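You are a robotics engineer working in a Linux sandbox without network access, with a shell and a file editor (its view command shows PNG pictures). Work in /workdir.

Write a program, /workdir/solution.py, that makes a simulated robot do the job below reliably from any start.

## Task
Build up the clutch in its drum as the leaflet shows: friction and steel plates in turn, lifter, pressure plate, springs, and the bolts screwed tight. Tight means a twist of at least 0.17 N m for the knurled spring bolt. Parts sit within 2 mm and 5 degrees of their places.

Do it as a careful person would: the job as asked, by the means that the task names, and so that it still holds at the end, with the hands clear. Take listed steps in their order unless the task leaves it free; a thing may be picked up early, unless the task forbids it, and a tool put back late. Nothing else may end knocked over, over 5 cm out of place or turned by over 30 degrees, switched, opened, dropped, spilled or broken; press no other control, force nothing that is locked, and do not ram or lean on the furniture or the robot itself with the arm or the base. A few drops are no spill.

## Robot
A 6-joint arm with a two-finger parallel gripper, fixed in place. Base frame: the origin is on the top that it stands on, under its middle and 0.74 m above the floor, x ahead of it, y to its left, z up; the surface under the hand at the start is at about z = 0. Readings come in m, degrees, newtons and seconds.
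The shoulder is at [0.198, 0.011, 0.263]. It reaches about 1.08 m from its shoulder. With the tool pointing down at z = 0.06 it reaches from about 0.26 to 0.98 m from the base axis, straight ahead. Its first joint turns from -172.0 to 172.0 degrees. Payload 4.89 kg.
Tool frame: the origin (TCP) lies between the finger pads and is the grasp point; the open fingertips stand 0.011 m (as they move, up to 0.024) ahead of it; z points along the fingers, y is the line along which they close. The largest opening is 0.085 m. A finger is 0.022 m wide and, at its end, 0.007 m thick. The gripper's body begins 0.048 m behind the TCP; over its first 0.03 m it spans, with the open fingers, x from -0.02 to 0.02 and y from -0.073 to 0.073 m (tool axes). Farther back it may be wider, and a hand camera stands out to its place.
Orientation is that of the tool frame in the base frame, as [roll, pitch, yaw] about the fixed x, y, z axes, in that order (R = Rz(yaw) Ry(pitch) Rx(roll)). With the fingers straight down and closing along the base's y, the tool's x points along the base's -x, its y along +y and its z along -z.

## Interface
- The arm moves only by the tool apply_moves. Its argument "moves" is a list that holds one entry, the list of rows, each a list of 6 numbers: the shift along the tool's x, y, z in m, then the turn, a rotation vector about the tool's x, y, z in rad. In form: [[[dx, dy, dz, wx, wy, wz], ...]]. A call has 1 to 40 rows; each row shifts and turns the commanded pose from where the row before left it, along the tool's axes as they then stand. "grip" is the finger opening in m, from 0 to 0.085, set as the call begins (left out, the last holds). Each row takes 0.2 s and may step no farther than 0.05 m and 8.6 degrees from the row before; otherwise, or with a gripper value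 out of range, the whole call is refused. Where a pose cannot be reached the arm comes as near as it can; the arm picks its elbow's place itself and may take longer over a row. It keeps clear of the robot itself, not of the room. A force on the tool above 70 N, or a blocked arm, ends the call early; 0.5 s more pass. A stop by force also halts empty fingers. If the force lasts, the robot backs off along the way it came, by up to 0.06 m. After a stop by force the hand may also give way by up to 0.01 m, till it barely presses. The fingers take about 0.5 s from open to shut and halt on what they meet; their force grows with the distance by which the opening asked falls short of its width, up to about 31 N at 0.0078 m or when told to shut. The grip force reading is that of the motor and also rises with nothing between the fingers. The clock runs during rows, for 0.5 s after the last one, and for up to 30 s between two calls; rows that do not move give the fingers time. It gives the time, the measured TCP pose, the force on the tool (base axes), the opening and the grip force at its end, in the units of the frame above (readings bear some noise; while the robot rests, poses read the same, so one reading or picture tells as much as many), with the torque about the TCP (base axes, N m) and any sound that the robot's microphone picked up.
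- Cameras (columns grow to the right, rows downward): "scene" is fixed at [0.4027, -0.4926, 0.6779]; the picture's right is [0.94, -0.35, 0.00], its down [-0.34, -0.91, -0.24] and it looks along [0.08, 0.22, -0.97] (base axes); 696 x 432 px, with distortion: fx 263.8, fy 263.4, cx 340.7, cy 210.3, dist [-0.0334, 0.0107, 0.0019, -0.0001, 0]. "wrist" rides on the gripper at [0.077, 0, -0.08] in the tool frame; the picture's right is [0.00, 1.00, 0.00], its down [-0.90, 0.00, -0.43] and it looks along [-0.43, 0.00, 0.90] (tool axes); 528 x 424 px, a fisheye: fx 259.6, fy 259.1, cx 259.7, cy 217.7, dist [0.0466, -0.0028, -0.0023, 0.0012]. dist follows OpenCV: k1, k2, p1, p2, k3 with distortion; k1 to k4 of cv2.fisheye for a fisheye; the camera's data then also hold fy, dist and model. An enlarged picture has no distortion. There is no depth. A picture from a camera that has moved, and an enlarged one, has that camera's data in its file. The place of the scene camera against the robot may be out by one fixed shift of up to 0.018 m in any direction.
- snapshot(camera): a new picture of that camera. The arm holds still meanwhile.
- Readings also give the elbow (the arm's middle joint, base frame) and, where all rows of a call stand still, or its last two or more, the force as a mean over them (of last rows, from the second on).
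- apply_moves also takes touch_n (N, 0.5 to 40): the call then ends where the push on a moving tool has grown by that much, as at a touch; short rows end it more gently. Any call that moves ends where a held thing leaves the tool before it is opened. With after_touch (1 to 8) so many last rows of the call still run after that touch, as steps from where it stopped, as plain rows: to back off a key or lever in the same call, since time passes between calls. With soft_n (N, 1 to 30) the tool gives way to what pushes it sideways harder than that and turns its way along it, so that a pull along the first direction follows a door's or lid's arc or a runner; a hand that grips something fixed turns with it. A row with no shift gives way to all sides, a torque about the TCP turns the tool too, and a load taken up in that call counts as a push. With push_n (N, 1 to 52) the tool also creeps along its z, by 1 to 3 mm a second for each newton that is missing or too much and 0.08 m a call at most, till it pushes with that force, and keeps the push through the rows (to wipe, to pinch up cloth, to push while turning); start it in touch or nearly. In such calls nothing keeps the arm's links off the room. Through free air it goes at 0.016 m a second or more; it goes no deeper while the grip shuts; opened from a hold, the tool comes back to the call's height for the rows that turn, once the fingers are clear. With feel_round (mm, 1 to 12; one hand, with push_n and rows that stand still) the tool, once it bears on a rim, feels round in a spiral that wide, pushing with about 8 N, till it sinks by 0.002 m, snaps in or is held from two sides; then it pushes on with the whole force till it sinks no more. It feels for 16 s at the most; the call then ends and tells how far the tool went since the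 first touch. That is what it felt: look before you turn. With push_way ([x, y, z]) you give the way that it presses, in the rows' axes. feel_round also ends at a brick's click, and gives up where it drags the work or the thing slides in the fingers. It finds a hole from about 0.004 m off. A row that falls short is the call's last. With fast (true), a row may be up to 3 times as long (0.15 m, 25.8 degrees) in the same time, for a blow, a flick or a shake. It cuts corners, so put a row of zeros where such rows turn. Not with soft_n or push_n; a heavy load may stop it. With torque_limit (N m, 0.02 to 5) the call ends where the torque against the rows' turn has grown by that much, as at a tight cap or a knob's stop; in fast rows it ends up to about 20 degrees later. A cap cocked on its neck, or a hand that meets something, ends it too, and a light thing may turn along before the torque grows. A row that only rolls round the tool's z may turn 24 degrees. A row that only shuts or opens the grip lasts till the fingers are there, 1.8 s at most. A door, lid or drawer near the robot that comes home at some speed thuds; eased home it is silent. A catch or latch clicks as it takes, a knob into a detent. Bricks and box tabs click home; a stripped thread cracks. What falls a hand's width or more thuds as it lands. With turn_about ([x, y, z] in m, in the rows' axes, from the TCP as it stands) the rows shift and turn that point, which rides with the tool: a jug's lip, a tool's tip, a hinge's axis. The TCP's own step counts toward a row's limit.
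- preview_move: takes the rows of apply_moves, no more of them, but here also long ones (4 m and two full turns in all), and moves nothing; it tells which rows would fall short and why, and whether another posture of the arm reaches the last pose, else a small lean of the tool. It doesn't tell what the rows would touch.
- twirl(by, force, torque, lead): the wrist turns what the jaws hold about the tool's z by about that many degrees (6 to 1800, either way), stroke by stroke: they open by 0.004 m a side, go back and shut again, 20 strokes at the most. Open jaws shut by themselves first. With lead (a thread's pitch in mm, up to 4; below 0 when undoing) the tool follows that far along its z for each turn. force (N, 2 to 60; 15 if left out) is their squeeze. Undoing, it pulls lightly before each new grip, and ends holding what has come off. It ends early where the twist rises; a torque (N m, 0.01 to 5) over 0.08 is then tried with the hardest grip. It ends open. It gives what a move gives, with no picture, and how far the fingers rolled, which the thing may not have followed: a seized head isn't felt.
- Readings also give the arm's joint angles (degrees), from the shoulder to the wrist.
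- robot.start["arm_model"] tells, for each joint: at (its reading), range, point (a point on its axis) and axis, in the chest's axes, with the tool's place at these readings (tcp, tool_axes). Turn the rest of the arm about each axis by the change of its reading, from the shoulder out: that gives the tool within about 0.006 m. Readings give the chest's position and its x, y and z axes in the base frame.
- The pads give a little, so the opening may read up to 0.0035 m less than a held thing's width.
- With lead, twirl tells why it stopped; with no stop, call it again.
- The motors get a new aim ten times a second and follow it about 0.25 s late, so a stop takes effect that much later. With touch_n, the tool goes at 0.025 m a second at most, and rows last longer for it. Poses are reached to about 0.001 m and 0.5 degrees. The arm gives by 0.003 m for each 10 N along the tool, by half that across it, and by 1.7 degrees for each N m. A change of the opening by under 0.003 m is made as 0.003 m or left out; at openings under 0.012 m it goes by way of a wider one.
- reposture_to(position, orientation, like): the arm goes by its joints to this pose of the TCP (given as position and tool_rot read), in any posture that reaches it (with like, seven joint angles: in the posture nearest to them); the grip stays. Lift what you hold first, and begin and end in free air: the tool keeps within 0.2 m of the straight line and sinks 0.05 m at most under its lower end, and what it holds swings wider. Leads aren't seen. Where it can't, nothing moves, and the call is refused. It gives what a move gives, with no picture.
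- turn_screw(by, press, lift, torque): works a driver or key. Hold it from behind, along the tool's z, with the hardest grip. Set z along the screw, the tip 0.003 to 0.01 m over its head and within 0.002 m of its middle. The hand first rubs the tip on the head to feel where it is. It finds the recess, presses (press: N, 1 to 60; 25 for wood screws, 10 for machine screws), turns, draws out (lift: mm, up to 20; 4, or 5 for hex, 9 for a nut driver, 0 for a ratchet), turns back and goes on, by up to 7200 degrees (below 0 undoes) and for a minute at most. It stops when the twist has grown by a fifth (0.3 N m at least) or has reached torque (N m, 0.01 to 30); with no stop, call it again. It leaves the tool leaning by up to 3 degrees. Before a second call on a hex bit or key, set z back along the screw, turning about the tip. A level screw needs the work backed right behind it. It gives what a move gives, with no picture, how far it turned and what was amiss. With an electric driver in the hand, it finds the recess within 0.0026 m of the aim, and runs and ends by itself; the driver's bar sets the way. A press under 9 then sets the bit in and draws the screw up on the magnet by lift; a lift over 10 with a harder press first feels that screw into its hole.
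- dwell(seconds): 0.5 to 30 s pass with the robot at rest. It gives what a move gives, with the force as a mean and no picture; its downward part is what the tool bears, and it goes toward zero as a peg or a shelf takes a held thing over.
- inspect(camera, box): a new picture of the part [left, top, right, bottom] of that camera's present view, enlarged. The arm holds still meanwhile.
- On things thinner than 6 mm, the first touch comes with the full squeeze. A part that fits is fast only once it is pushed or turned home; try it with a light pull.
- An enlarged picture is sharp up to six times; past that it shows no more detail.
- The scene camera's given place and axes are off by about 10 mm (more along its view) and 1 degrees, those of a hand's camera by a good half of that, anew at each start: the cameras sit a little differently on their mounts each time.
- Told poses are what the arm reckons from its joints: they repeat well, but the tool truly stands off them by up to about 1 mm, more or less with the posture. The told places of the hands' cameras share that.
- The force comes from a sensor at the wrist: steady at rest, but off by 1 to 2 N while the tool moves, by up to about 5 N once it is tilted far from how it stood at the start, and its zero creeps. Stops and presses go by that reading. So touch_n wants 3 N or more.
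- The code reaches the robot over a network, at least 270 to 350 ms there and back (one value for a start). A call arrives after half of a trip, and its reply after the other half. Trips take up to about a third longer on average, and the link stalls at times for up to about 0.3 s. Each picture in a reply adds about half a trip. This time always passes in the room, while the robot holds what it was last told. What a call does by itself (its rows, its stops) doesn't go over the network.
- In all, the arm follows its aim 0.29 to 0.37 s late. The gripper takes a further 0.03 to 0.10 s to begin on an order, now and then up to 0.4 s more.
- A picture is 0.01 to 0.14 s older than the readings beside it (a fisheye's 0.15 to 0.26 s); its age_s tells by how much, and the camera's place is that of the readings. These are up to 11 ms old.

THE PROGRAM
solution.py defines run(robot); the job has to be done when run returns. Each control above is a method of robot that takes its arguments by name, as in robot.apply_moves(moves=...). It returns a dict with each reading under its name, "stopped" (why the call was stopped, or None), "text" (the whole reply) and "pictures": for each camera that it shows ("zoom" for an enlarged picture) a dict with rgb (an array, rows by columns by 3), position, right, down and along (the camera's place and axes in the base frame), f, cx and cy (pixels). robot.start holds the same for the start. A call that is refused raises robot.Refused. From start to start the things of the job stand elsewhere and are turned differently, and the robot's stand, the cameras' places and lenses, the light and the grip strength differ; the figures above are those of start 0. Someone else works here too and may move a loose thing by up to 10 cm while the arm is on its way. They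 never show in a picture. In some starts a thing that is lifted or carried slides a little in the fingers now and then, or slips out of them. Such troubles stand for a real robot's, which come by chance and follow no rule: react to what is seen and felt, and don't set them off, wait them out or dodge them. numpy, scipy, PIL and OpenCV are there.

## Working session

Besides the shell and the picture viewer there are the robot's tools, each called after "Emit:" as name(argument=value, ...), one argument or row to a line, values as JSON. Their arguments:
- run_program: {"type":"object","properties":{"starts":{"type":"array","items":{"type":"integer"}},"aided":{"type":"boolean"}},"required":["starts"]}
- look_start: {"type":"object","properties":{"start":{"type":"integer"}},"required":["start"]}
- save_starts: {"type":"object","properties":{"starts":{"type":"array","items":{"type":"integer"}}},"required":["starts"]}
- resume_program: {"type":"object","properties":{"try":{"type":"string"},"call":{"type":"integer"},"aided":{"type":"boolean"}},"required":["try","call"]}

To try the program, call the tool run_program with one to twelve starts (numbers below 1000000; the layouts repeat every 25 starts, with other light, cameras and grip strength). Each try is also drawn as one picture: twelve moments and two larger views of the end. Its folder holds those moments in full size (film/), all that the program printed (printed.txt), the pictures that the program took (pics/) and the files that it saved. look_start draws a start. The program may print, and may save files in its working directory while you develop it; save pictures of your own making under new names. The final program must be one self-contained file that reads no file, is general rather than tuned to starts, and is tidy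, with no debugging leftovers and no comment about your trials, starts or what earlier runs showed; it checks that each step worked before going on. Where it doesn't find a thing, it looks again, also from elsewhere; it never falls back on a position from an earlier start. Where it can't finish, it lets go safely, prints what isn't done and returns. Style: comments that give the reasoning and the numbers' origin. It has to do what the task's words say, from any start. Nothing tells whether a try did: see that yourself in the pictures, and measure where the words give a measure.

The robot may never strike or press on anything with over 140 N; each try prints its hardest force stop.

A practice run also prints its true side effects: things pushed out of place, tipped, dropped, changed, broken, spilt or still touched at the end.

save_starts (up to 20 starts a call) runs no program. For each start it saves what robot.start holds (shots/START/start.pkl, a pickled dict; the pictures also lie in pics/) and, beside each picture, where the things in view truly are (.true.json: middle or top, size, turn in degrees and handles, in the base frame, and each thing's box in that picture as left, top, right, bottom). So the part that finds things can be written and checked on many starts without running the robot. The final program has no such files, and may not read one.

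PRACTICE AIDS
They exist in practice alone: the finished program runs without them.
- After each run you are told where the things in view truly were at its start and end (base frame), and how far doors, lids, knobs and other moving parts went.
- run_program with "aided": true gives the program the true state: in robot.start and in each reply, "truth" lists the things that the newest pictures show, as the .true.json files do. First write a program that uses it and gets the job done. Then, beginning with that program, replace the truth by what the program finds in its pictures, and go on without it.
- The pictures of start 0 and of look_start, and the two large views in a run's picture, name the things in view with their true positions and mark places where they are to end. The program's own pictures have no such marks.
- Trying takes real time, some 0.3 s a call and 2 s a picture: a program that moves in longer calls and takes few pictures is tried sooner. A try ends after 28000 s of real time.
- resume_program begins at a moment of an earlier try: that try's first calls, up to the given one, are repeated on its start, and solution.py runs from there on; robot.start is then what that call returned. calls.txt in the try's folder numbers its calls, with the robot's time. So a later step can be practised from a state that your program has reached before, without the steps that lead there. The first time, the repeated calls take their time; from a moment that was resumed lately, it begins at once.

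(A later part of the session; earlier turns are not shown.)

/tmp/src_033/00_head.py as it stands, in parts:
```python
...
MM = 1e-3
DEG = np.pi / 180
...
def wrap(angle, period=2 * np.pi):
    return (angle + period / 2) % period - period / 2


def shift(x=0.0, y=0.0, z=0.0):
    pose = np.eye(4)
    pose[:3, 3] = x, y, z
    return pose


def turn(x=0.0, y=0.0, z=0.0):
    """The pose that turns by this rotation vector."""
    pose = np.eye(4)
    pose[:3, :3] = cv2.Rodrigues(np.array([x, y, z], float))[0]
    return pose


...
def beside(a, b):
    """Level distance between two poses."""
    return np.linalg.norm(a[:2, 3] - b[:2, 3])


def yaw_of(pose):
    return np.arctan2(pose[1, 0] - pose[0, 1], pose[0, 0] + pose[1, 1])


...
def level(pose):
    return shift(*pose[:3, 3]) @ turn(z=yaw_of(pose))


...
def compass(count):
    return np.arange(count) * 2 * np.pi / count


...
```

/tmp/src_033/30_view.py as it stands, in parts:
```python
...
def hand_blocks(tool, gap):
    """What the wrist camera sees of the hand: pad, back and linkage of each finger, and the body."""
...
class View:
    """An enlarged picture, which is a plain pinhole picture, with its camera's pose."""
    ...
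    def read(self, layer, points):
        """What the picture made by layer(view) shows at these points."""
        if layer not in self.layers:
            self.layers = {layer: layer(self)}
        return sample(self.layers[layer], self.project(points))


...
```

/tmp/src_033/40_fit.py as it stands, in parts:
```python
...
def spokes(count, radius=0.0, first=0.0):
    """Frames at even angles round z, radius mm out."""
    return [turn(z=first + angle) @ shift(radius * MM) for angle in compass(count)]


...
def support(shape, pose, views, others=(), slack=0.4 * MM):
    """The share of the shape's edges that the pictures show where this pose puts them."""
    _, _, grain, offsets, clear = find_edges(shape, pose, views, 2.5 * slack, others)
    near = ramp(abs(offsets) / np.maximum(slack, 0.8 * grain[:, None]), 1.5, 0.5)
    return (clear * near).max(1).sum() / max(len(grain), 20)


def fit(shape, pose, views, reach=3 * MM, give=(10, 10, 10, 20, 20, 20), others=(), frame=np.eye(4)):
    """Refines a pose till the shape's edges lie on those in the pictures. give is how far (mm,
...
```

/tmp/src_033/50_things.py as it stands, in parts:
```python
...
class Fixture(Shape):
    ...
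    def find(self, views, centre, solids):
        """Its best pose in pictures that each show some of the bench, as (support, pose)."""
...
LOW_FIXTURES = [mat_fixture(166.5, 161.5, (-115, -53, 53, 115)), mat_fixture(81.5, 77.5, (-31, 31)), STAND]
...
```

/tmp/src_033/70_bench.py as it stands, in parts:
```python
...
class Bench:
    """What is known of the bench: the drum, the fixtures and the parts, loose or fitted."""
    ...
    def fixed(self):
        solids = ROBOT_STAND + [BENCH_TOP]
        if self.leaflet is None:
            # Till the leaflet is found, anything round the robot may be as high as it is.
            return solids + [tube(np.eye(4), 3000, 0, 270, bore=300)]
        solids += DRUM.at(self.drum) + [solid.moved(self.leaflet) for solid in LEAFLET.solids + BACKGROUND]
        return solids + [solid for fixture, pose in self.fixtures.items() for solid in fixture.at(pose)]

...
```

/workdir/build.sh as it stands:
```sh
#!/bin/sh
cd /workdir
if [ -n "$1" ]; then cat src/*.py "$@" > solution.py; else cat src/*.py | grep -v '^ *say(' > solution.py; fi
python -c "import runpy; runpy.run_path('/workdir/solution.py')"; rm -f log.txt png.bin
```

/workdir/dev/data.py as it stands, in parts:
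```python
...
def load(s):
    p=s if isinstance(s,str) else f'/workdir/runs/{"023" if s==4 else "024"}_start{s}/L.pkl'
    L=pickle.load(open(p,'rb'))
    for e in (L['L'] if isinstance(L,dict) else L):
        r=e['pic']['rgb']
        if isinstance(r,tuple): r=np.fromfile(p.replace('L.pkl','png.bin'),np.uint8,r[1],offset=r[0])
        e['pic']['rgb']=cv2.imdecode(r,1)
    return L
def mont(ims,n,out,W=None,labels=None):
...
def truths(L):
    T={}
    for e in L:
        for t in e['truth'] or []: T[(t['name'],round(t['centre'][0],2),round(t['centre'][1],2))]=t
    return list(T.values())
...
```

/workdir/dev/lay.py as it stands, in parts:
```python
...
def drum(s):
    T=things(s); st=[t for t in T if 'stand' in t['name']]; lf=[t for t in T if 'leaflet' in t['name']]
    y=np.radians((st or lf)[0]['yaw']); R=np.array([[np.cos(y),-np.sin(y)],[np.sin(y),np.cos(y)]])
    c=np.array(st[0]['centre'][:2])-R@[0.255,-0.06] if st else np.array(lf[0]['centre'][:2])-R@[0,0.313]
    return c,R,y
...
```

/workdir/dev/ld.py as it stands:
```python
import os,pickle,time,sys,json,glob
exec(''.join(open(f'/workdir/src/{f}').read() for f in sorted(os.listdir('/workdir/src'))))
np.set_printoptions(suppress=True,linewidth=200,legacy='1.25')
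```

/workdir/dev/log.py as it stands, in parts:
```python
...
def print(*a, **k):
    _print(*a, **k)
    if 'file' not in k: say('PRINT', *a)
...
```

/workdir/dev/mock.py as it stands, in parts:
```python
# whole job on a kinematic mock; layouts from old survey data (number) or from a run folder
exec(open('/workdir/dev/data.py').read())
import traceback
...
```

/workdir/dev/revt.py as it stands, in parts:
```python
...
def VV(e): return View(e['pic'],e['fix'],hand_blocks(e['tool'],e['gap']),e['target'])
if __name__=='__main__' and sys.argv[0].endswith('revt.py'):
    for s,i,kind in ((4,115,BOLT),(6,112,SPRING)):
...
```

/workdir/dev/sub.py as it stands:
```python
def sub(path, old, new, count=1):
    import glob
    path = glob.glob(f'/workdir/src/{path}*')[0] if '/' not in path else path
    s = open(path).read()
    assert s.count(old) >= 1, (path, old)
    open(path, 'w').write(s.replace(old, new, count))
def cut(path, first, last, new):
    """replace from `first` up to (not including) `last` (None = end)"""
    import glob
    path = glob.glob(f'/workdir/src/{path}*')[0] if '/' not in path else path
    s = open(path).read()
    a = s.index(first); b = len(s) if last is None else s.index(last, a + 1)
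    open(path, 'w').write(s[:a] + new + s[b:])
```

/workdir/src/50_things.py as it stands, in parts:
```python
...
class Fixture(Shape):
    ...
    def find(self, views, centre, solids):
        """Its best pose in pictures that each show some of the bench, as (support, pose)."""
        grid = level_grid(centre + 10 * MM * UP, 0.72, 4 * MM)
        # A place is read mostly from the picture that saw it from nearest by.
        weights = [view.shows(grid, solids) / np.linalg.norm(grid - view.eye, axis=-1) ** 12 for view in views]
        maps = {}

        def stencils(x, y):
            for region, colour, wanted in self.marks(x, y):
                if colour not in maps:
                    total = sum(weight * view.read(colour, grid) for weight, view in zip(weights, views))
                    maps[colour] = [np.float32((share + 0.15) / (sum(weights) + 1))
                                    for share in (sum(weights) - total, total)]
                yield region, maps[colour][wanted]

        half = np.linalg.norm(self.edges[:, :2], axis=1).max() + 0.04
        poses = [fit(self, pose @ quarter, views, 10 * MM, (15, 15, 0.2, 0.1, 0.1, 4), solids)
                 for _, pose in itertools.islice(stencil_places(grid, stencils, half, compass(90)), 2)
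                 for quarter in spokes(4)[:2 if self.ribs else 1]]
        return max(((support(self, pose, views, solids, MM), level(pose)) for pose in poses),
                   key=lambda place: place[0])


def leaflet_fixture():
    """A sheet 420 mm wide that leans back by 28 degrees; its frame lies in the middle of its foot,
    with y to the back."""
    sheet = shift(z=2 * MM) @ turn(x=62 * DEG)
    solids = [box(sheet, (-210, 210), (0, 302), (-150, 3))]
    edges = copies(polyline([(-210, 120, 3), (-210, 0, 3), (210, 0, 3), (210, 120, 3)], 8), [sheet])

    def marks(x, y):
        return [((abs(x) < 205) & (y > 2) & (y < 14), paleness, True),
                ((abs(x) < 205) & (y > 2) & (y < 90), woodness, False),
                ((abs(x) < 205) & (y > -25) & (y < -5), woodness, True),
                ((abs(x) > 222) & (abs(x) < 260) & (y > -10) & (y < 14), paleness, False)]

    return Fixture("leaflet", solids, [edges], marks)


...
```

```bash
cd /workdir; cat src/40_fit.py
```

```text
# ---------------------------------------------------------------- fitting shapes to pictures

def polyline(corners, pitch=2.0, closed=False):
    """Edge points (x, y, z, direction) along a line through corners given in mm."""
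    corners = np.array(list(corners) + list(corners[:closed]), float)
    rows = []
    for a, b in zip(corners, corners[1:]):
        count = max(1, round(np.linalg.norm(b - a) / pitch))
        rows += [np.r_[(a + (b - a) * (i + 0.5) / count) * MM, unit(b - a)] for i in range(count)]
    return np.array(rows)


def circle(radius, height, pitch=2.0):
    angles = compass(round(2 * np.pi * radius / pitch))
    cos, sin = np.cos(angles), np.sin(angles)
    return np.c_[radius * MM * cos, radius * MM * sin, height * MM + 0 * cos, -sin, cos, 0 * cos]


def rectangle(x, y, height, pitch):
    return polyline([(x, y, height), (-x, y, height), (-x, -y, height), (x, -y, height)], pitch, closed=True)


def copies(edges, poses):
    return np.vstack([np.c_[carry(pose, edges[:, :3]), edges[:, 3:] @ pose[:3, :3].T] for pose in poses])


def spokes(count, radius=0.0, first=0.0):
    """Frames at even angles round z, radius mm out."""
    return [turn(z=first + angle) @ shift(radius * MM) for angle in compass(count)]


def hidden(points, eye, solids, graze=0.4 * MM):
    middle = points.sum(0) / max(len(points), 1)
    spread = np.linalg.norm(points - middle, axis=1).max(initial=0)
    sight = unit(eye - middle)
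    depth = np.zeros(len(points))
    for solid in solids:
        offset = solid.pose[:3, 3] - middle
        if offset @ offset - max(offset @ sight, 0) ** 2 < (spread + solid.bound) ** 2:
            depth += solid.chord(points, eye)
    return depth > graze


class Shape:
    """What a thing looks like: its edges, the round solids (barrels) whose flanks show as edges
    too, and the solids that hide them. paint is a colour and the radii (mm) between which it shows;
    tone makes the picture that edges are sought in. Between the heights in ribbed (mm), coils or
    knurling leave only the outline to go by."""

    def __init__(self, solids, edges, barrels=(), paint=None, tone=even_tone, ribbed=None):
        self.solids, self.edges, self.barrels = solids, np.vstack(edges), barrels
        self.paint, self.tone, self.ribbed = paint, tone, ribbed

    def at(self, pose):
        return [solid.moved(pose) for solid in self.solids]

    def seen_from(self, eye, pose):
        """The edge points that show from the eye, with the ways along and across the edge."""
        eye = carry(inverse(pose), eye)
        edges = [self.edges]
        for barrel in self.barrels:
            x, y, _ = carry(inverse(barrel.pose), eye)
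            _, radius, half = barrel.size
            if np.hypot(x, y) > radius:
                count = round(half / (0.7 * MM))
                flank = np.tile([radius, 0, 0, 0, 0, 1], (count, 1))
                flank[:, 2] = half * ((2 * np.arange(count) + 1) / count - 1)
                aside = np.arccos(radius / np.hypot(x, y))
                edges.append(copies(flank, [barrel.pose @ turn(z=np.arctan2(y, x) + a) for a in (-aside, aside)]))
        edges = np.vstack(edges)
        across = np.cross(edges[:, 3:], unit(edges[:, :3] - eye))
        keep = (np.linalg.norm(across, axis=1) > 0.3) & ~hidden(edges[:, :3], eye, self.solids)
        points, ways, across = edges[keep, :3], edges[keep, 3:], unit(across[keep])
        if self.ribbed:
            left, right = (hidden(2 * (points + side * across) - eye, eye, self.solids, 0)
                           for side in (-0.3 * MM, 0.3 * MM))
            keep = (left != right) | (np.digitize(points[:, 2] / MM, self.ribbed) != 1)
            points, ways, across = points[keep], ways[keep], across[keep]
        return carry(pose, points), ways @ pose[:3, :3].T, across @ pose[:3, :3].T


def find_edges(shape, pose, views, reach, others=()):
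    """Looks across each of the shape's edge points for the three clearest edges within reach.
    Returns the points, the ways across, the pixel sizes, the offsets found and how clear each is."""
    found = []
    for view in views:
        points, ways, across = shape.seen_from(view.eye, pose)
        keep = view.frames(points) & ~hidden(points, view.eye, view.hand + list(others))
        points, ways, across = points[keep], ways[keep], across[keep]
        grain = view.grain(points.sum(0) / max(len(points), 1))
        count = max(round(2 * reach / grain), 4) + 3
        steps = np.arange(-count, count + 1) * grain / 2
        strip = (points[:, None, None] + across[:, None, None] * steps[:, None, None]
                 + ways[:, None, None] * grain * np.array([-1.0, 0.0, 1.0])[:, None])
        profile = np.atleast_3d(view.read(shape.tone, strip).mean(2))
        slope = np.linalg.norm(profile[:, 4:] - profile[:, :-4], axis=-1)
        before, middle, after = slope[:, :-2], slope[:, 1:-1], slope[:, 2:]
        peaks = middle * ((middle > before) & (middle >= after))
        # Each peak's place is the top of a parabola through it and its neighbours.
        between = (after - before) / np.maximum(2 * (2 * middle - before - after), 1e-6)
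        offsets = steps[3:-3] + between.clip(-0.5, 0.5) * grain / 2
        clear = ramp(peaks, 0.04, 0.2) * np.sqrt(peaks / (peaks.max(1, keepdims=True) + 1e-6))
        best = np.argsort(-peaks, axis=1)[:, :3]
        found.append((points, across, np.full(len(points), grain),
                      np.take_along_axis(offsets, best, 1), np.take_along_axis(clear, best, 1)))
    return [np.concatenate(column) for column in zip(*found)]


def support(shape, pose, views, others=(), slack=0.4 * MM):
    """The share of the shape's edges that the pictures show where this pose puts them."""
    _, _, grain, offsets, clear = find_edges(shape, pose, views, 2.5 * slack, others)
    near = ramp(abs(offsets) / np.maximum(slack, 0.8 * grain[:, None]), 1.5, 0.5)
    return (clear * near).max(1).sum() / max(len(grain), 20)


def fit(shape, pose, views, reach=3 * MM, give=(10, 10, 10, 20, 20, 20), others=(), frame=np.eye(4)):
    """Refines a pose till the shape's edges lie on those in the pictures. give is how far (mm,
    degrees; the frame's axes) the pose may be off; it holds back whatever the pictures do not
    settle. A single descent easily locks onto a neighbouring edge, so many are run side by side."""
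    guess, chance = pose, np.random.default_rng(0)
    axes = np.kron(np.eye(2), frame[:3, :3]) / (np.array(give) * np.repeat([MM, DEG], 3))
    stiffness = axes @ axes.T
    for near, descents in ((reach, 48), (reach / 2, 12), (0.5 * MM, 1)):
        points, across, grain, offsets, clear = find_edges(shape, pose, views, 1.3 * near, others)
        if len(points) < 10:
            break
        slopes = np.c_[across, np.cross(points - pose[:3, 3], across)]
        drift = np.r_[pose[:3, 3] - guess[:3, 3], rotvec(pose @ inverse(guess))]
        spread = np.linalg.cholesky(np.linalg.inv(slopes.T @ slopes * 16 / (len(points) * near ** 2) + stiffness))
        steps = np.vstack([np.zeros(6), chance.normal(size=(descents - 1, 6)) @ spread.T])
        for width in np.geomspace(near, 0.5 * MM, 7):
            width = np.maximum(width, grain)
            likely = clear / (1 + ((offsets - (steps @ slopes.T)[..., None]) / width[:, None]) ** 2) ** 2
            chosen = offsets[np.arange(len(points)), likely.argmax(-1)]
            pull = slopes.T * (likely.max(-1) / width ** 2)[:, None]
            steps = np.linalg.solve(pull @ slopes + stiffness,
                                    pull @ chosen[..., None] - (stiffness @ drift)[:, None])[..., 0]
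        step = steps[(likely.max(-1).sum(-1) - (((steps + drift) @ axes) ** 2).sum(-1)).argmax()]
        pose = shift(*pose[:3, 3] + step[:3]) @ turn(*step[3:]) @ shift(*-pose[:3, 3]) @ pose
    return pose


def ring_mean(evidence, inner, outer, pitch):
    radius = np.linalg.norm(level_grid(np.zeros(3), outer * MM, pitch), axis=-1) / MM
    ring = ((radius >= inner) & (radius <= outer)).astype(np.float32)
    return cv2.filter2D(evidence, -1, ring / ring.sum())


def spots(shape, view, solids, backdrop=(), lying_on_it=()):
    """Yields (score, point) where the picture shows a patch of the shape's colour and size. The
    backdrop's solids have that colour anyway, so where they show it counts neither for nor against."""
    colour, inner, outer = shape.paint
    pitch = (1.5 + outer / 40) * MM
    grid = level_grid(view.target, 0.4, pitch)
    shown, paint = view.shows(grid, solids), view.read(colour, grid)
    plain = shown & (paint > 0.2) & bool(backdrop)
    floor = view.hit(view.project(grid[plain]), 0)
    plain[plain] = hidden(floor, view.eye, backdrop) & ~hidden(floor, view.eye, lying_on_it)
    patch = np.float32(paint * (shown & ~ndimage.binary_dilation(plain)))
    other = np.float32(np.select([plain, shown], [0.8, 1 - paint], 0.5))
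    score = ring_mean(patch, inner, outer, pitch) * ring_mean(other, outer + 10, outer + 17, pitch) ** 2
    for value, pose in best_places(grid, [np.eye(4)], lambda _: score * (score > 0.25), (outer + 10) * MM):
        yield value, pose[:3, 3]


def slider(shape, view, centre, half, pitch, sectors=1):
    """Makes a function that slides the shape, in given postures, over the level plane through the
    centre, and yields (score, pose), best first. The score tells how well the edges' directions
    agree, whatever their contrast, and whether the shape's colour is where it should be. Where the
    edges are split into sectors by their direction, the worst one counts, so straight lines fail."""
    grid = level_grid(centre, half + np.linalg.norm(shape.edges[:, :3], axis=1).max(), pitch)
    fine = view.read(shape.tone, grid[:, :, None] + CORNERS[::2] * [pitch / 4, pitch / 4, 0]).mean(2)
    down, right = np.gradient(np.atleast_3d(cv2.GaussianBlur(fine, (0, 0), 0.6)), axis=(0, 1))
    # Squaring a gradient as a complex number makes dark-to-light and light-to-dark the same.
    field = ((right + 1j * down) ** 2).sum(-1)
    field *= view.shows(grid) / (ndimage.maximum_filter(abs(field), 5) + 0.08 ** 2)
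    field = [cv2.GaussianBlur(part.astype(np.float32), (0, 0), 0.8) for part in (field.real, field.imag)]
    weight = 1.0 * (abs(grid - centre).max(-1) <= half)
    if shape.paint is not None:
        colour, inner, outer = shape.paint
        weight *= ramp(ring_mean(view.read(colour, grid), inner, outer, pitch), 0.15, 0.6)

    def match(cells, normals):
        size = abs(cells).max()
        stencil = np.zeros((2 * size + 1,) * 2, np.complex64)
        np.add.at(stencil, (cells[:, 1] + size, cells[:, 0] + size), normals / len(normals))
        return sum(cv2.filter2D(part, -1, kernel, borderType=cv2.BORDER_CONSTANT)
                   for part, kernel in zip(field, (stencil.real, stencil.imag)))

    def scores(posture):
        points, ways, _ = shape.seen_from(view.eye, shift(*centre) @ posture)
        here, ahead = (view.hit(view.project(at), centre[2]) for at in (points, points + 0.1 * MM * ways))
        normals = -(unit(ahead - here) @ [1, 1j, 0]) ** 2
        cells = np.rint((here - centre)[:, :2] / pitch).astype(int)
        groups = np.array_split(np.argsort(np.angle(normals)), sectors)
        return np.min([match(cells[group], normals[group]) for group in groups], 0) * weight

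    return lambda postures: best_places(grid, postures, scores, 0.025)


def outlines(shape, postures, view, backdrop):
    """Yields (score, point) where the shape's outline shows on a backdrop of its own colour."""
    for tile in level_grid(view.target, 0.36, 0.12).reshape(-1, 3):
        if view.frames(tile + 0.05 * CORNERS * [1, 1, 0]).any() and clearance(tile, backdrop, 0.1) < 0.08:
            for value, pose in itertools.islice(slider(shape, view, tile, 0.06, MM, 4)(postures), 2):
                if clearance(pose[:3, 3], backdrop) < 0.015:
                    yield value, pose[:3, 3]


def locate(shape, postures, views, centre, half, pitch, others, ground):
    """The best pose near the centre, from two views, as (support, pose). In each posture the best
    places in the two pictures are joined up by crossing their rays. No pose may reach into the
    ground: a bolt that stands on its head would else pass for one that is sunk up to it. Nor may a
    small part's middle lie within one of the others."""
    sliders = [slider(shape, view, centre, half, pitch) for view in views]
    eyes = np.array([view.eye for view in views])
    guesses = []
    for posture in postures:
        places = [next(slide([posture]), (0, shift(*centre))) for slide in sliders]
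        rays = unit([pose[:3, 3] for _, pose in places] - eyes)
        off_ray = np.eye(3) - rays[:, :, None] * rays[:, None]
        point = np.linalg.lstsq(np.vstack(off_ray), (off_ray @ eyes[..., None]).ravel(), rcond=None)[0]
        miss = np.linalg.norm(off_ray[0] @ (point - eyes[0]))
        guesses.append((places[0][0] * places[1][0] / (1 + (miss / (3 * MM)) ** 2), shift(*point) @ posture))

    def sunk(pose):
        middle = clearance(pose[:3, 3], others if shape.barrels else []) - 6 * MM
        return -min(clearance(carry(pose, shape.edges[::4, :3]), ground).min(), middle[0])

    def best_from(starts, best):
        poses = [fit(shape, pose, views, others=others) for pose in starts]
        return max([best] + [(support(shape, pose, views, others), pose) for pose in poses if sunk(pose) < 5 * MM],
                   key=lambda place: place[0])

    ranked = (pose for _, pose in sorted(guesses, key=lambda guess: -guess[0]) if sunk(pose) < 10 * MM)
    best = best_from(itertools.islice(ranked, 5), (0, shift(*centre)))
    # A fit may have taken a neighbour's edge for one of its own, so it is tried tipped and raised too.
    tips = [turn(*spoke[:3, 0] * 14 * DEG) for spoke in spokes(4)] + [np.eye(4), turn(x=np.pi)]
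    return best_from((shift(z=2 * MM) @ best[1] @ tip for tip in tips[:6 if shape.barrels else 0]), best)
```

```bash
cd /workdir; cat src/30_view.py
```

```text
# ------------------------------------------------------------------------------------ pictures

def hand_blocks(tool, gap):
    """What the wrist camera sees of the hand: pad, back and linkage of each finger, and the body."""
    tip, half = fingertip(gap) / MM, gap / 2 / MM
    finger = [((-11.5, 11.5), (half, half + 8), (tip - 38, tip + 0.7)),
              ((-8, 8), (half + 7, half + 14.5), (tip - 38, tip - 4)),
              ((-21, 21), (half, half + 22), (-60, tip - 34)),
              ((-12, 12), (half + 13, half + 38), (-60, tip - 40))]
    return ([box(tool @ turn(z=side), *spans) for side in compass(2) for spans in finger]
            + [box(tool, (-24, 24), (-60, 60), (-75, -44))])


class View:
    """An enlarged picture, which is a plain pinhole picture, with its camera's pose."""

    def __init__(self, picture, fix=np.eye(4), hand=(), target=(0, 0, 0)):
        self.image = np.asarray(picture["rgb"], np.uint8)
        self.f, self.centre = picture["f"], np.array([picture["cx"], picture["cy"]])
        self.told = shift(*picture["position"])
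        self.told[:3, :3] = Rotation.from_matrix(
            np.transpose([picture[axis] for axis in ("right", "down", "along")])).as_matrix()
        self.pose = self.told @ fix
        self.hand, self.target = list(hand), target
        self.layers = {}

    @property
    def rgb(self):
        return self.image.astype(np.float32)

    @property
    def eye(self):
        return self.pose[:3, 3]

    def project(self, points, pose=None):
        local = carry(inverse(self.pose if pose is None else pose), points)
        return self.f * local[..., :2] / np.maximum(local[..., 2:], MM) + self.centre

    def rays(self, pixels):
        flat = (np.asarray(pixels, float) - self.centre) / self.f
        return unit(np.concatenate([flat, np.ones_like(flat[..., :1])], -1) @ self.pose[:3, :3].T)

    def hit(self, pixels, height):
        """Where the pixels' rays meet the level plane at that height."""
        rays = self.rays(pixels)
        return self.eye + rays * (height - self.eye[2]) / np.minimum(rays[..., 2:], -1e-3)

    def grain(self, point):
        """The size of a pixel at that point; no less than 0.2 mm, the width of a worn edge."""
        return max(carry(inverse(self.pose), point)[2] / self.f, 0.2 * MM)

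    def frames(self, points):
        """Which points lie within the picture."""
        pixels = self.project(points)
        return ((pixels > 3) & (pixels < np.array(self.image.shape[1::-1]) - 4)).all(-1)

    def shows(self, points, solids=()):
        """Which points lie within the picture, and off the outlines of the hand and these solids."""
        clear = np.ones(self.image.shape[:2], np.uint8)
        for block in self.hand:
            corners = self.project(carry(block.pose, CORNERS * block.size))
            cv2.fillConvexPoly(clear, cv2.convexHull(corners.clip(-2e4, 2e4).astype(np.int32)), 0)
        shown = sample(clear, self.project(points), cv2.INTER_NEAREST, cv2.BORDER_CONSTANT) > 0
        for solid in solids:
            shown[shown] = solid.chord(points[shown], self.eye) == 0
        return shown

    def read(self, layer, points):
        """What the picture made by layer(view) shows at these points."""
        if layer not in self.layers:
            self.layers = {layer: layer(self)}
        return sample(self.layers[layer], self.project(points))


def sample(image, pixels, way=cv2.INTER_LINEAR, border=cv2.BORDER_REPLICATE):
    grid = np.asarray(pixels, np.float32).clip(-3e4, 3e4)
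    if grid.size == 0:
        return np.zeros(grid.shape[:-1] + image.shape[2:], image.dtype)
    values = cv2.remap(image, grid.reshape(len(grid), -1, 2), None, way, borderMode=border)
    return values.reshape(grid.shape[:-1] + image.shape[2:])


def level_grid(centre, half, pitch):
    """A square of points on the level plane through the centre; rows run along y."""
    steps = np.arange(-round(half / pitch), round(half / pitch) + 1) * pitch
    x, y = np.meshgrid(steps, steps)
    return np.stack([x, y, 0 * x], -1) + centre


def ramp(value, low, high):
    return np.clip((value - low) / (high - low), 0, 1).astype(np.float32)


# Colours are told by ratios, which hold in any brightness. Typical values (R, G, B): wood 165, 140,
# 100; the drum's base 35, 57, 95; the linings 170, 115, 85. A small offset calms the grain in the dark.

def channels(view, offset=6):
    return np.moveaxis(view.rgb + offset, -1, 0)


def blueness(view):
    red, green, blue = channels(view)
    return ramp(blue / red, 1.25, 1.6) * ramp(blue / green, 1.12, 1.3)


def woodness(view):
    red, green, blue = channels(view)
    return ramp(red / blue, 1.16, 1.28) * ramp(green / blue, 1.08, 1.16) * ramp(red / green, 1.7, 1.45)


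def brownness(view):
    red, green, blue = channels(view)
    return ramp(red / blue, 1.14, 1.26) * ramp(red / green, 2.2, 1.8) * ramp(red * blue / green ** 2, 0.88, 0.96)


def redness(view):
    red, green, blue = channels(view)
    return ramp(red / np.maximum(green, blue), 1.7, 2.1)


def greyness(view):
    red, _, blue = channels(view)
    return ramp(red / blue, 1.35, 1.2) * ramp(blue / red, 1.6, 1.35)


def darkness(view):
    """Dark grey or black: the mats, the lifter and the stand's sockets."""
    brightness = view.rgb.mean(-1)
    return np.maximum(greyness(view) * ramp(brightness, 135, 100), ramp(brightness, 55, 35))


def paleness(view):
    return greyness(view) * ramp(view.rgb.mean(-1), 80, 115)


def yellowness(view):
    """Springs and bolt heads, with the 3 mm gaps between a spring's coils closed."""
    red, green, blue = channels(view, 12)
    size = 2 * round(2 * MM / view.grain(view.target)) + 1
    return cv2.morphologyEx(ramp(np.minimum(red, green) / blue, 1.8, 2.6), cv2.MORPH_CLOSE,
                            cv2.getStructuringElement(cv2.MORPH_ELLIPSE, (size, size)))


def even_tone(view):
    """The square root makes an edge nearly as clear in shade as in full light."""
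    return np.sqrt(view.rgb + 6) / 4.5


def brass_tone(view):
    """Paints a bolt's head half over, as its knurling would be taken for its outline."""
    head = yellowness(view)[..., None] / 2
    return even_tone(view) * (1 - head) + head * np.float32([3, 2.6, 0.5])


def yellow_tone(view):
    return even_tone(view) * yellowness(view)[..., None]


def best_places(grid, postures, scores, spacing):
    """Yields (score, pose) over a grid of places, best first and at least spacing apart;
    scores(posture) rates every place for one posture."""
    best, which = np.zeros(grid.shape[:2]), np.zeros(grid.shape[:2], int)
    for index, posture in enumerate(postures):
        score = scores(posture)
        which[score > best] = index
        best = np.maximum(best, score)
    while best.max() > 0:
        at = np.unravel_index(best.argmax(), best.shape)
        yield best[at], shift(*grid[at]) @ postures[which[at]]
        best[np.linalg.norm(grid - grid[at], axis=-1) < spacing] = 0


def stencil_places(grid, stencils, half, yaws):
    """Slides stencils over maps of the bench. stencils(x, y) gives, for offsets in mm, pairs of a
    region and the map of what should be seen in it; a place scores the product of their means."""
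    offsets = level_grid(np.zeros(3), half, grid[0, 1, 0] - grid[0, 0, 0]) / MM

    def scores(posture):
        x, y, _ = np.moveaxis(carry(inverse(posture), offsets), -1, 0)
        return np.prod([cv2.filter2D(evidence, -1, region.astype(np.float32) / region.sum())
                        for region, evidence in stencils(x, y)], 0)

    return best_places(grid * [1, 1, 0], [turn(z=yaw) for yaw in yaws], scores, half)


def drum_guesses(view):
    """Likely places of the drum's blue base, 170 mm square, of which the gear leaves the corners."""
    grid = level_grid(10 * MM * UP, 1.0, 4 * MM)
    blue, wood = (view.read(colour, grid) * view.shows(grid) for colour in (blueness, woodness))
    bench = ramp(cv2.blur(wood, (70, 70)), 0, 0.3)

    def stencils(x, y):
        square, radius = np.maximum(abs(x), abs(y)), np.hypot(x, y)
        return [((square < 83) & (radius > 78), blue), (radius < 65, (1 - blue) * (1 - wood)),
                ((square > 92) & (square < 115), (1 - blue) * bench)]

    return stencil_places(grid, stencils, 0.165, compass(48)[:12])


class Camera:
    """The wrist camera: where to hold it, and its pictures."""

    # The fingertips show 13 degrees below the picture's middle, so things are best seen above it.
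    GAZE = turn(x=17 * DEG)

    def __init__(self, arm):
        self.arm = arm
        picture = arm.robot.start["pictures"]["wrist"]
        self.f, self.centre = picture["f"], np.array([picture["cx"], picture["cy"]])
        self.size = np.array(np.shape(picture["rgb"])[1::-1])
        self.told_mount = inverse(arm.pose) @ View(picture).told
        self.fix = np.eye(4)

    @property
    def mount(self):
        return self.told_mount @ self.fix

    def shoot(self, target, radius):
        """An enlarged picture of a ball round the target."""
        arm = self.arm
        local = carry(inverse(arm.pose @ self.mount), target)
        far = np.linalg.norm(local)
        # In a fisheye the distance from the picture's middle goes with the angle.
        half = np.clip(1.05 * self.f * np.arcsin(min(radius / far, 1)), 40, 175)
        middle = self.centre + self.f * np.arccos(local[2] / far) * unit(local[:2])
        middle = np.clip(middle, half, self.size - 1 - half)
        reply = arm.robot.inspect(camera="wrist", box=[int(v) for v in (*middle - half, *middle + half)])
        return View(reply["pictures"]["zoom"], self.fix, hand_blocks(arm.pose, arm.gap), target)

    def go_see(self, target, distance, solids, wish=UP, unlike=()):
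        """Brings the camera to where it has a free sight of the target: near the direction wished
        for, well off the directions in unlike, and with little travel. Tells whether it could."""
        arm, gap = self.arm, OPEN
        ways = np.array([UP] + [(turn(z=heading) @ turn(y=slope * DEG))[:3, 2]
                                for slope in (12, 24, 36, 48, 60) for heading in compass(12)])
        sight = target + ways[:, None] * np.linspace(0.03, distance, 25)[:, None]
        cost = np.arccos(np.clip(ways @ unit(wish), -1, 1))
        cost += 150 * (0.012 - room_round(np.pad(sight, ((0, 0), (0, 0), (0, 1))), solids, 0.012))
        for other in unlike:
            cost += 4 * np.maximum(40 * DEG - np.arccos(np.clip(ways @ unit(other), -1, 1)), 0)
        back = turn(y=np.pi) @ inverse(self.mount @ self.GAZE)
        farther, rolls = (1, 1.3, 1.8), compass(12)
        ends = np.array([shift(z=distance * more) @ turn(z=roll) @ back for more in farther for roll in rolls])
        poses = (np.array([along(target, way) for way in ways])[:, None] @ ends).reshape(-1, 4, 4)
        cost = (cost[:, None] + 1.5 * np.repeat(farther, len(rolls))).ravel()
        cost += 0.3 * np.arccos(-poses[:, 2, 2].clip(-1, 1))
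        sides, poses = np.repeat([arm.side, -arm.side], len(poses)), np.concatenate([poses, poses])
        q = arm.kin.joints(poses, sides)
        cost = np.r_[cost, cost] + 0.12 * abs(q - arm.q).sum(1) - 0.15 * sides
        order = np.argsort(cost)[:np.isfinite(cost).sum()]
        for batch in np.array_split(order, len(order) // 60 + 1):
            free = batch[arm.room(poses[batch], q[batch], gap, solids + [CLUTTER]) > 0.022]
            if any(arm.travel(poses[i], sides[i], solids, gap) for i in free[:3]):
                return True
        return False
```

```bash
cd /workdir; export OMP_NUM_THREADS=1; cat > dev/fixt.py <<'E'
exec(open('/workdir/dev/data.py').read())
def load_views(run):
    p=f'{run}/L.pkl'; L=pickle.load(open(p,'rb')); vs=[]
    for e in L['L']:
        if 'examine' in e.get('by',[]): break
        if 'sweep' in e.get('by',[]):
            r=e['pic']['rgb']; e['pic']['rgb']=cv2.imdecode(np.fromfile(f'{run}/png.bin',np.uint8,r[1],offset=r[0]),1)
            vs.append(View(e['pic'],e['fix'],hand_blocks(e['tool'],e['gap']),e['target']))
    return L,vs
def truth_of(L,i):
    T=[t for t in truths(L['L']) if ('mat' if i<2 else 'stand') in t['name']]
    T.sort(key=lambda t:-t['size'][0]); return T[0] if i!=1 else T[-1]
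if __name__=='__main__':
  for run in sys.argv[1:]:
    L,vs=load_views(run)
    b=Bench(None,None); b.drum,b.leaflet=L['drum'],L['leaflet']
    ims=[]
    for i,f in enumerate(LOW_FIXTURES):
        t=truth_of(L,i); tp=shift(*t['centre'][:2])@turn(z=t['yaw']*DEG)
        _sp=stencil_places; got=[]
        def stencil_places(*a):
            g=list(itertools.islice(_sp(*a),5)); got.extend(g); return iter(g)
        sh,pose=f.find(vs,b.drum[:3,3],b.fixed()); stencil_places=_sp
        print(run,i,round(sh,2),((pose-tp)[:2,3]/MM).round(),round(wrap(yaw_of(pose)-yaw_of(tp),np.pi)/DEG),'true sup',round(support(f,fit(f,tp,vs,10*MM,(15,15,.2,.1,.1,4),b.fixed()),vs,b.fixed(),MM),2),[(round(s,3),round(beside(p,tp)/MM),round(wrap(yaw_of(p)-yaw_of(tp),np.pi/2)/DEG)) for s,p in got])
        b.fixtures[f]=pose
    mont([v.rgb for v in vs],4,f'/tmp/sw_{run[-2:]}.png',W=400)
E
python dev/fixt.py runs/033_start31 runs/033_start34
```

```text
runs/033_start31 0 0.56 [ 2. -3.] 0 true sup 0.56 [(0.746, 2, -1), (0.047, 581, -1), (0.021, 310, -1), (0.007, 284, -35), (0.005, 571, -3)]
runs/033_start31 1 0.83 [-589.  769.] -89 true sup 0.67 [(0.696, 2, 2), (0.034, 966, 0), (0.031, 440, 0), (0.029, 371, 0), (0.02, 857, -38)]
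runs/033_start31 2 0.65 [ 1. -2.] 0 true sup 0.65 [(0.482, 4, 1), (0.098, 214, 7), (0.091, 497, -3), (0.091, 364, -1), (0.087, 210, 5)]
runs/033_start34 0 0.65 [-1.  1.] 0 true sup 0.65 [(0.656, 2, 1), (0.033, 443, -5), (0.01, 715, 17), (0.006, 270, 1), (0.006, 544, -9)]
runs/033_start34 1 0.67 [784. 592.] 0 true sup 0.58 [(0.666, 3, -1), (0.054, 974, 1), (0.032, 419, 25), (0.031, 484, -3), (0.023, 845, 3)]
runs/033_start34 2 0.7 [ 0. -0.] 0 true sup 0.69 [(0.438, 4, -1), (0.115, 211, 5), (0.086, 417, 3), (0.079, 309, -5), (0.076, 240, -37)]
```

```bash
cd /workdir; export OMP_NUM_THREADS=1; python - <<'E'
exec(open('dev/sub.py').read())
cut('50',"        poses = [fit(self, pose @ quarter, views, 10 * MM","\n\ndef leaflet_fixture",'''        places = []
        for score, guess in itertools.islice(stencil_places(grid, stencils, half, compass(90)), 2):
            # The colours do not tell which way a mat's ribs run; the edges do.
            for quarter in spokes(4)[:2 if self.ribs else 1]:
                pose = fit(self, guess @ quarter, views, 10 * MM, (15, 15, 0.2, 0.1, 0.1, 4), solids)
                places.append((score, support(self, pose, views, solids, MM), level(pose)))
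        return max(places, key=lambda place: place[0] * place[1])[1:]
''')
sub('dev/fixt.py',"""'true sup',round(support(f,fit(f,tp,vs,10*MM,(15,15,.2,.1,.1,4),b.fixed()),vs,b.fixed(),MM),2),""","""'other way',round(support(f,fit(f,tp@turn(z=np.pi/2 if i<2 else np.pi),vs,10*MM,(15,15,.2,.1,.1,4),b.fixed()),vs,b.fixed(),MM),2),""")
sub('dev/fixt.py',"for s,p in got])","for s,p in got[:2]])")
E
./build.sh dev/log.py; (python dev/fixt.py runs/033_start{29,31,32,33,34,35} > /tmp/f1.txt & python dev/fixt.py runs/033_start{37,38,46,47,48,49} > /tmp/f2.txt; wait); cat /tmp/f1.txt /tmp/f2.txt | cut -c10-
```

```text
start29 0 0.63 [ 0. -1.] 0 other way 0.39 [(0.638, 1, 2), (0.053, 620, 10)]
start29 1 0.67 [-0.  0.] 0 other way 0.45 [(0.739, 0, 1), (0.038, 500, -37)]
start29 2 0.82 [0. 0.] 0 other way 0.26 [(0.488, 2, 1), (0.126, 207, 3)]
start31 0 0.56 [ 2. -3.] 0 other way 0.37 [(0.746, 2, -1), (0.047, 581, -1)]
start31 1 0.67 [ 1. -2.] 0 other way 0.4 [(0.696, 2, 2), (0.034, 966, 0)]
start31 2 0.65 [ 1. -2.] 0 other way 0.26 [(0.482, 4, 1), (0.099, 214, 7)]
start32 0 0.62 [ 0. -2.] 0 other way 0.31 [(0.635, 4, 0), (0.045, 386, -4)]
start32 1 0.64 [-0. -1.] 0 other way 0.39 [(0.596, 3, -3), (0.073, 966, 3)]
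start32 2 0.83 [ 1. -1.] 0 other way 0.22 [(0.49, 3, 1), (0.105, 216, -35)]
start33 0 0.66 [-1.  1.] 0 other way 0.37 [(0.592, 1, -2), (0.205, 1193, -4)]
start33 1 0.7 [-1.  1.] 0 other way 0.38 [(0.643, 3, -2), (0.301, 829, -16)]
start33 2 0.82 [-1.  1.] 0 other way 0.24 [(0.594, 2, -1), (0.108, 404, 1)]
start34 0 0.65 [-1.  1.] 0 other way 0.41 [(0.656, 2, 1), (0.033, 443, -5)]
start34 1 0.58 [-1.  1.] 0 other way 0.34 [(0.666, 3, -1), (0.054, 974, 1)]
start34 2 0.7 [ 0. -0.] 0 other way 0.23 [(0.438, 4, -1), (0.117, 211, 5)]
start35 0 0.63 [-0. -0.] 0 other way 0.44 [(0.663, 2, 1), (0.04, 386, -5)]
start35 1 0.71 [-1. -0.] 0 other way 0.48 [(0.719, 1, 2), (0.185, 863, 38)]
start35 2 0.84 [-0.  1.] 0 other way 0.31 [(0.357, 1, 0), (0.117, 579, 32)]
start37 0 0.58 [ 0. -1.] 0 other way 0.34 [(0.717, 0, 1), (0.05, 581, -5)]
start37 1 0.6 [-1. -0.] 0 other way 0.34 [(0.686, 3, 1), (0.139, 893, -29)]
start37 2 0.7 [ 0. -0.] 0 other way 0.21 [(0.431, 2, 1), (0.118, 211, 3)]
start38 0 0.65 [-1. -0.] 0 other way 0.37 [(0.702, 3, 2), (0.041, 483, -4)]
start38 1 0.61 [-2.  0.] 0 other way 0.47 [(0.726, 4, -1), (0.169, 918, 13)]
start38 2 0.8 [-1. -0.] 0 other way 0.26 [(0.265, 1, 2), (0.117, 336, -22)]
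start46 0 0.65 [ 0. -0.] 0 other way 0.39 [(0.746, 2, 1), (0.055, 591, 5)]
start46 1 0.74 [-0. -1.] 0 other way 0.43 [(0.721, 4, 1), (0.047, 885, 3)]
start46 2 0.82 [-0.  0.] 0 other way 0.24 [(0.461, 0, -1), (0.142, 363, 27)]
start47 0 0.66 [-1.  2.] 0 other way 0.37 [(0.614, 2, -1), (0.04, 471, 1)]
start47 1 0.69 [-1.  3.] 0 other way 0.46 [(0.717, 2, 1), (0.062, 910, -5)]
start47 2 0.82 [-0.  2.] 0 other way 0.27 [(0.396, 3, -1), (0.106, 351, 7)]
start48 0 0.56 [-0. -1.] 0 other way 0.34 [(0.678, 3, 0), (0.031, 591, 12)]
start48 1 0.68 [0. 0.] 0 other way 0.44 [(0.646, 2, 0), (0.435, 846, 2)]
start48 2 0.78 [-0. -1.] 0 other way 0.3 [(0.526, 1, 0), (0.103, 186, 2)]
start49 0 0.64 [-1.  0.] 0 other way 0.33 [(0.696, 2, 1), (0.027, 499, 3)]
start49 1 0.67 [-1. -0.] 0 other way 0.42 [(0.714, 2, 1), (0.096, 932, -1)]
start49 2 0.81 [-1. -0.] 0 other way 0.19 [(0.491, 1, -2), (0.099, 303, 2)]
```

```bash
cd /workdir; for s in 35 46; do echo == $s; grep -n -B9 -A6 "PRINT Setback" runs/033_start$s/log.txt | grep -v drift | cut -c1-230; done
```

```text
== 35
148-810 c321 p93     sits friction plate 0.84 (-0.1 -0.1 -0.7 y-0 t0) {err [-0.1  0.5 -0.5] y-45 t0}
149-810 c321 p93   plan lifter(69.9 -448.3 12.9 y-63 t0){err [-0.1  0.7 -0.1] y152 t0} -> Move(1.0 w12 g1.0 <0.0 lean20 cam-0.3 s1 way1.0> <0.0 lean20 cam-0.3 s1 way1.0>)
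150-810 c321 p93 > take lifter(69.9 -448.3 12.9 y-63 t0){err [-0.1  0.7 -0.1] y152 t0} Move(1.0 w12 g1.0 <0.0 lean20 cam-0.3 s1 way1.0> <0.0 lean20 cam-0.3 s1 way1.0>)
151-819 c323 p94     confirm 0.96 0.7 1.0
152-824 c324 p94    . apply_moves  [  71.4 -448.3   51.2] F [2.4, 0.7, -0.8] Tz 0.04 gap 21.7  
153-832 c330 p94    . apply_moves  [  70.7 -449.1   43. ] F [2.5, 1.0, -0.3] Tz 0.06 gap 21.7  
154-834 c331 p94    . apply_moves {'grip': 0.0} [  70.7 -449.    43.2] F [2.3, 0.8, 0.1] Tz 0.05 gap 11.5  
155-837 c332 p94    . apply_moves  [  71.2 -448.6   76.8] F [2.7, 1.2, -0.4] Tz 0.08 gap 0.0 stopped in row 9: the held thing left the tool; th 
156-837 c332 p94 ! take Slipped the part left the fingers 
157:837 c332 p94 PRINT Setback: the part left the fingers.
158-838 c333 p94    . apply_moves  [  71.1 -448.4   88.3] F [2.4, 0.9, -0.9] Tz 0.04 gap 0.0  
159-838 c333 p94 > find_again lifter [  70.2 -448.5   16. ]
160-861 c341 p98   examine [lifter] [  70.2 -448.5   16. ] -> lifter(90.0 -428.6 10.3 y43 t110){err [-0.3  1.  -0. ] y129 t111}
161-861 c341 p98 > search [lifter]
162-861 c341 p98   plan lifter(90.0 -428.6 10.3 y43 t110){err [-0.3  1.  -0. ] y129 t111} -> None
163-861 c341 p98 > take lifter(90.0 -428.6 10.3 y43 t110){err [-0.3  1.  -0. ] y129 t111} Move(2.0 w21 g1.6 <0.2 lean40 cam+0.6 s1 way1.0> <0.1 lean40 cam+0.6 s1 way1.0>)
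164-878 c343 p99     confirm 0.93 0.0 0.4
165-882 c344 p99    . apply_moves  [  94.1 -424.4   37.1] F [1.8, 2.1, -0.6] Tz 0.01 gap 30.8  
166-891 c350 p99    . apply_moves  [  94.2 -424.2   32.7] F [1.4, 2.5, -0.6] Tz 0.04 gap 31.1  
167-893 c351 p99    . apply_moves {'grip': 0.0308} [  94.2 -424.2   32.7] F [1.8, 2.3, -0.9] Tz 0.01 gap 31.1  
168-893 c351 p99 ! take Trouble the fingers met something on the way to a lifter 
169:893 c351 p99 PRINT Setback: the fingers met something on the way to a lifter.
170-896 c352 p99    . apply_moves  [  94.5 -423.9   76.9] F [1.8, 2.2, -1.7] Tz 0.01 gap 31.1  
171-896 c352 p99 > find_again lifter [  90.  -428.6   10.3]
172-903 c356 p101   examine [lifter] [  90.  -428.6   10.3] -> lifter(89.9 -428.9 10.7 y43 t110){err [-0.4  0.8  0.3] y129 t111}
173-903 c356 p101 > search [lifter]
174-903 c356 p101   plan lifter(89.9 -428.9 10.7 y43 t110){err [-0.4  0.8  0.3] y129 t111} -> None
175-903 c356 p101 > take lifter(89.9 -428.9 10.7 y43 t110){err [-0.4  0.8  0.3] y129 t111} Move(2.0 w12 g1.2 <0.4 lean0 cam-0.0 s-1 way0.9> <0.4 lean0 cam-0.0 s-1 way0.9>)
== 46
135-726 c282 p87     sits lifter 0.82 (-0.3 -0.6 0.4 y0 t1) {err [ 0.2 -0.3 -0.2] y-36 t0}
136-726 c282 p87   plan pressure plate(864.3 385.2 17.1 y0 t0){err [0.3 0.2 1.1] y150 t0} -> Move(0.6 w24 g0.6 <0.0 lean10 cam+0.2 s1 way1.0> <0.0 lean10 cam+0.2 s1 way1.0>)
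137-726 c282 p87 > take pressure plate(864.3 385.2 17.1 y0 t0){err [0.3 0.2 1.1] y150 t0} Move(0.6 w24 g0.6 <0.0 lean10 cam+0.2 s1 way1.0> <0.0 lean10 cam+0.2 s1 way1.0>)
138-731 c284 p88     confirm 0.8 0.6 0.2
139-737 c286 p88    . apply_moves  [866.  383.1  53.3] F [1.7, 0.2, 1.0] Tz -0.04 gap 36.4  
140-746 c292 p88    . apply_moves  [865.2 382.8  45.1] F [1.7, -0.1, 0.8] Tz -0.02 gap 36.8  
141-748 c293 p88    . apply_moves {'grip': 0.0} [865.2 382.8  45.3] F [1.6, 0.1, 1.0] Tz -0.03 gap 24.0  
142-751 c294 p88    . apply_moves  [865.9 383.9  88.2] F [1.0, 0.2, 0.5] Tz -0.04 gap 0.0 stopped in row 11: the held thing left the tool; t 
143-751 c294 p88 ! take Slipped the part left the fingers 
144:751 c294 p88 PRINT Setback: the part left the fingers.
145-752 c295 p88    . apply_moves  [865.4 383.2  89.3] F [1.4, 0.2, 0.7] Tz -0.06 gap 0.0  
146-752 c295 p88 > find_again pressure plate [864.8 386.2  16. ]
147-760 c299 p90   examine [pressure plate] [864.8 386.2  16. ] -> pressure plate(870.2 386.0 16.9 y-0 t0){err [0.2 0.  0.9] y150 t0}
148-760 c299 p90 > search [pressure plate]
149-760 c299 p90   plan pressure plate(870.2 386.0 16.9 y-0 t0){err [0.2 0.  0.9] y150 t0} -> Move(0.6 w24 g0.6 <0.0 lean10 cam+0.2 s1 way1.0> <0.0 lean10 cam+0.2 s1 way1.0>)
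150-760 c299 p90 > take pressure plate(870.2 386.0 16.9 y-0 t0){err [0.2 0.  0.9] y150 t0} Move(0.6 w24 g0.6 <0.0 lean10 cam+0.2 s1 way1.0> <0.0 lean10 cam+0.2 s1 way1.0>)
--
189-884 c349 p103     confirm 0.98 0.3 1.0
190-890 c351 p103    . apply_moves  [356.4 153.6  36.9] F [0.9, -0.4, 2.3] Tz -0.07 gap 26.8  
191-899 c357 p103    . apply_moves  [356.4 153.6  27.3] F [0.7, -1.4, 2.2] Tz -0.05 gap 26.8  
192-901 c358 p103    . apply_moves {'grip': 0.0} [356.3 153.6  27.2] F [0.9, -1.3, 2.2] Tz -0.07 gap 16.8  
193-905 c359 p103    . apply_moves  [356.2 154.6  73.9] F [0.8, -0.8, 1.1] Tz -0.09 gap 16.8  
194-905 c360 p104     hold [0.94 0.94] [-0. -0. -0.] [ 0. -0.  0.] {err [ 0.1 -0.3 -0.1] y3 t90} {err [ 0.1 -0.3 -0.1] y3 t90} (357.1 139.7 54.9 y-87 t91)
195-905 c360 p104 > put (424.3 294.6 71.0 y-150 t0) Seat
196-912 c362 p105     hold [0.71 0.96] [ 2.9 -0.  -4.1] [-0.  5. -0.] {err [ 0.2 -0.2 -0.6] y113 t176} {err [1.3 0.5 4.2] y113 t176} (425.3 294.5 122.2 y30 t5)
197-912 c362 p105 ! put Trouble the spring has shifted too far in the fingers 
198:912 c362 p105 PRINT Setback: the spring has shifted too far in the fingers.
199-912 c362 p105 > set_down
200-912 c362 p105 > put (428.4 90.6 8.2 y-90 t90)
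201-919 c364 p106     hold [0.91 0.91] [-0.1 -0.  -0. ] [-0.  0. -0.] {err [-0.3 -4.4  0.3] y-180 t89} {err [-0.3 -4.3  0.3] y-180 t89} (427.7 90.7 54.3 y90 t90)
202-927 c367 p106    . apply_moves  [428.7  78.8  34.2] F [0.1, 0.4, 1.1] Tz 0.0 gap 16.8  
203-931 c369 p106    . apply_moves  [428.   79.2  26.3] F [0.8, 0.3, 1.1] Tz 0.05 gap 16.8 stopped in row 7: the force on the tool changed by 
204-934 c370 p106    . apply_moves {'grip': 0.0265} [428.   79.2  26.2] F [0.9, -0.1, 0.5] Tz 0.06 gap 26.8  
--
289-1206 c505 p127     confirm 0.92 0.7 0.1
290-1212 c507 p127    . apply_moves  [570.7  32.   34.9] F [-1.7, -2.6, 0.6] Tz -0.2 gap 34.0  
291-1222 c513 p127    . apply_moves  [571.   32.9  25.9] F [-2.1, -2.6, 1.0] Tz -0.2 gap 34.0  
292-1224 c514 p127    . apply_moves {'grip': 0.0} [571.1  32.9  26. ] F [-1.9, -2.7, 1.3] Tz -0.21 gap 23.6  
293-1227 c515 p127    . apply_moves  [570.8  32.7  70.8] F [-2.0, -2.6, -0.3] Tz -0.21 gap 23.6  
294-1227 c516 p128     hold [0.91 0.91] [ 0.2 -0.   0.2] [ 0. -0. -0.] {err [-0.2  0.1 -0.3] y121 t90} {err [-0.4 -0.1 -0.2] y121 t90} (560.8 27.1 56.8 y30 t90)
295-1227 c516 p128 > put (424.3 294.6 88.5 y-150 t0) Seat
296-1231 c517 p128    . apply_moves  [603.6 209.9 107.1] F [-0.2, -1.4, 0.2] Tz 0.0 gap 0.0 stopped in row 10: the held thing left the tool; t 
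297-1231 c517 p128 ! put Slipped the part left the fingers 
298:1231 c517 p128 PRINT Setback: the part left the fingers.
299-1231 c517 p128 > find_again bolt [606.7 201.8  16. ]
300-1238 c521 p130   examine [bolt] [606.7 201.8  16. ] -> None
301-1245 c523 p131 > gather [View]
302-1253 c527 p133   examine [bolt] [689.4 122.   15. ] -> bolt(690.1 121.3 11.8 y-140 t90){err [ 0.2 -0.1 -0.2] y-50 t90}
303-1253 c527 p133 > search [bolt]
304-1253 c527 p133   plan bolt(911.0 226.7 11.9 y38 t90){err [-0.2  0.2 -0.1] y-142 t90} -> None
```

```bash
cd /workdir; export OMP_NUM_THREADS=1; python - <<'E'
exec(open('/workdir/dev/data.py').read())
L=load('runs/033_start46/L.pkl')['L']
mont([L[i]['pic']['rgb'] for i in (104,105,106)],3,'/tmp/a.png',W=500)
E
grep -h " hold " runs/033_start*/log.txt | python -c "
import sys,re
import numpy as np
n=0
for l in sys.stdin:
    m=re.findall(r'err \[([^\]]*)\]',l); n+=1
    if len(m)==2:
        a,b=[np.array(x.split(),float) for x in m]
        if np.linalg.norm(b)>2.3 or np.linalg.norm(a)>2.8: print(l.strip()[:210])
print(n)"
```

```text
1166 c463 p125     hold [0.63 0.92] [ 2.6 -0.1 -4.3] [-0.  4. -0.] {err [0.4 0.5 0.4] y109 t93} {err [-4.1 -1.1  2. ] y109 t93} (780.9 -433.1 63.0 y19 t86)
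1172 c465 p126     hold [0.98 0.98] [-0.1 -0.  -0.1] [-0. -0. -0.] {err [ 0.  -1.5  4.2] y19 t179} {err [ 0.  -1.6  4.2] y19 t179} (617.0 -199.6 120.2 y-75 t0)
835 c334 p94     hold [0.64 0.69] [-2.5  0.1  0.9] [-4.  0. -6.] {err [0.5 0.1 0.6] y131 t0} {err [ 2.7 -0.9  1.5] y131 t0} (965.7 -486.9 63.5 y-19 t0)
841 c336 p95     hold [0.32 0.68] [5.1 0.  1.2] [-1. -1. -0.] {err [2.3 2.  4.9] y-164 t1} {err [-0.2  0.1  0.7] y-164 t1} (605.8 -170.9 103.7 y45 t1)
912 c362 p105     hold [0.71 0.96] [ 2.9 -0.  -4.1] [-0.  5. -0.] {err [ 0.2 -0.2 -0.6] y113 t176} {err [1.3 0.5 4.2] y113 t176} (425.3 294.5 122.2 y30 t5)
919 c364 p106     hold [0.91 0.91] [-0.1 -0.  -0. ] [-0.  0. -0.] {err [-0.3 -4.4  0.3] y-180 t89} {err [-0.3 -4.3  0.3] y-180 t89} (427.7 90.7 54.3 y90 t90)
880 c345 p101     hold [0.7  0.92] [0.7 0.1 0.3] [ 3. -0. -7.] {err [1.1 1.6 1. ] y133 t0} {err [1.7 1.2 1.1] y133 t0} (558.7 -849.8 62.1 y104 t1)
416 c140 p59     hold [0.59 0.97] [0.1 0.1 2.2] [-3.  0.  0.] {err [-1.2  0.1  2.8] y3 t4} {err [-1.   0.4  0.6] y3 t4} (743.0 -373.6 55.6 y-132 t3)
369
```

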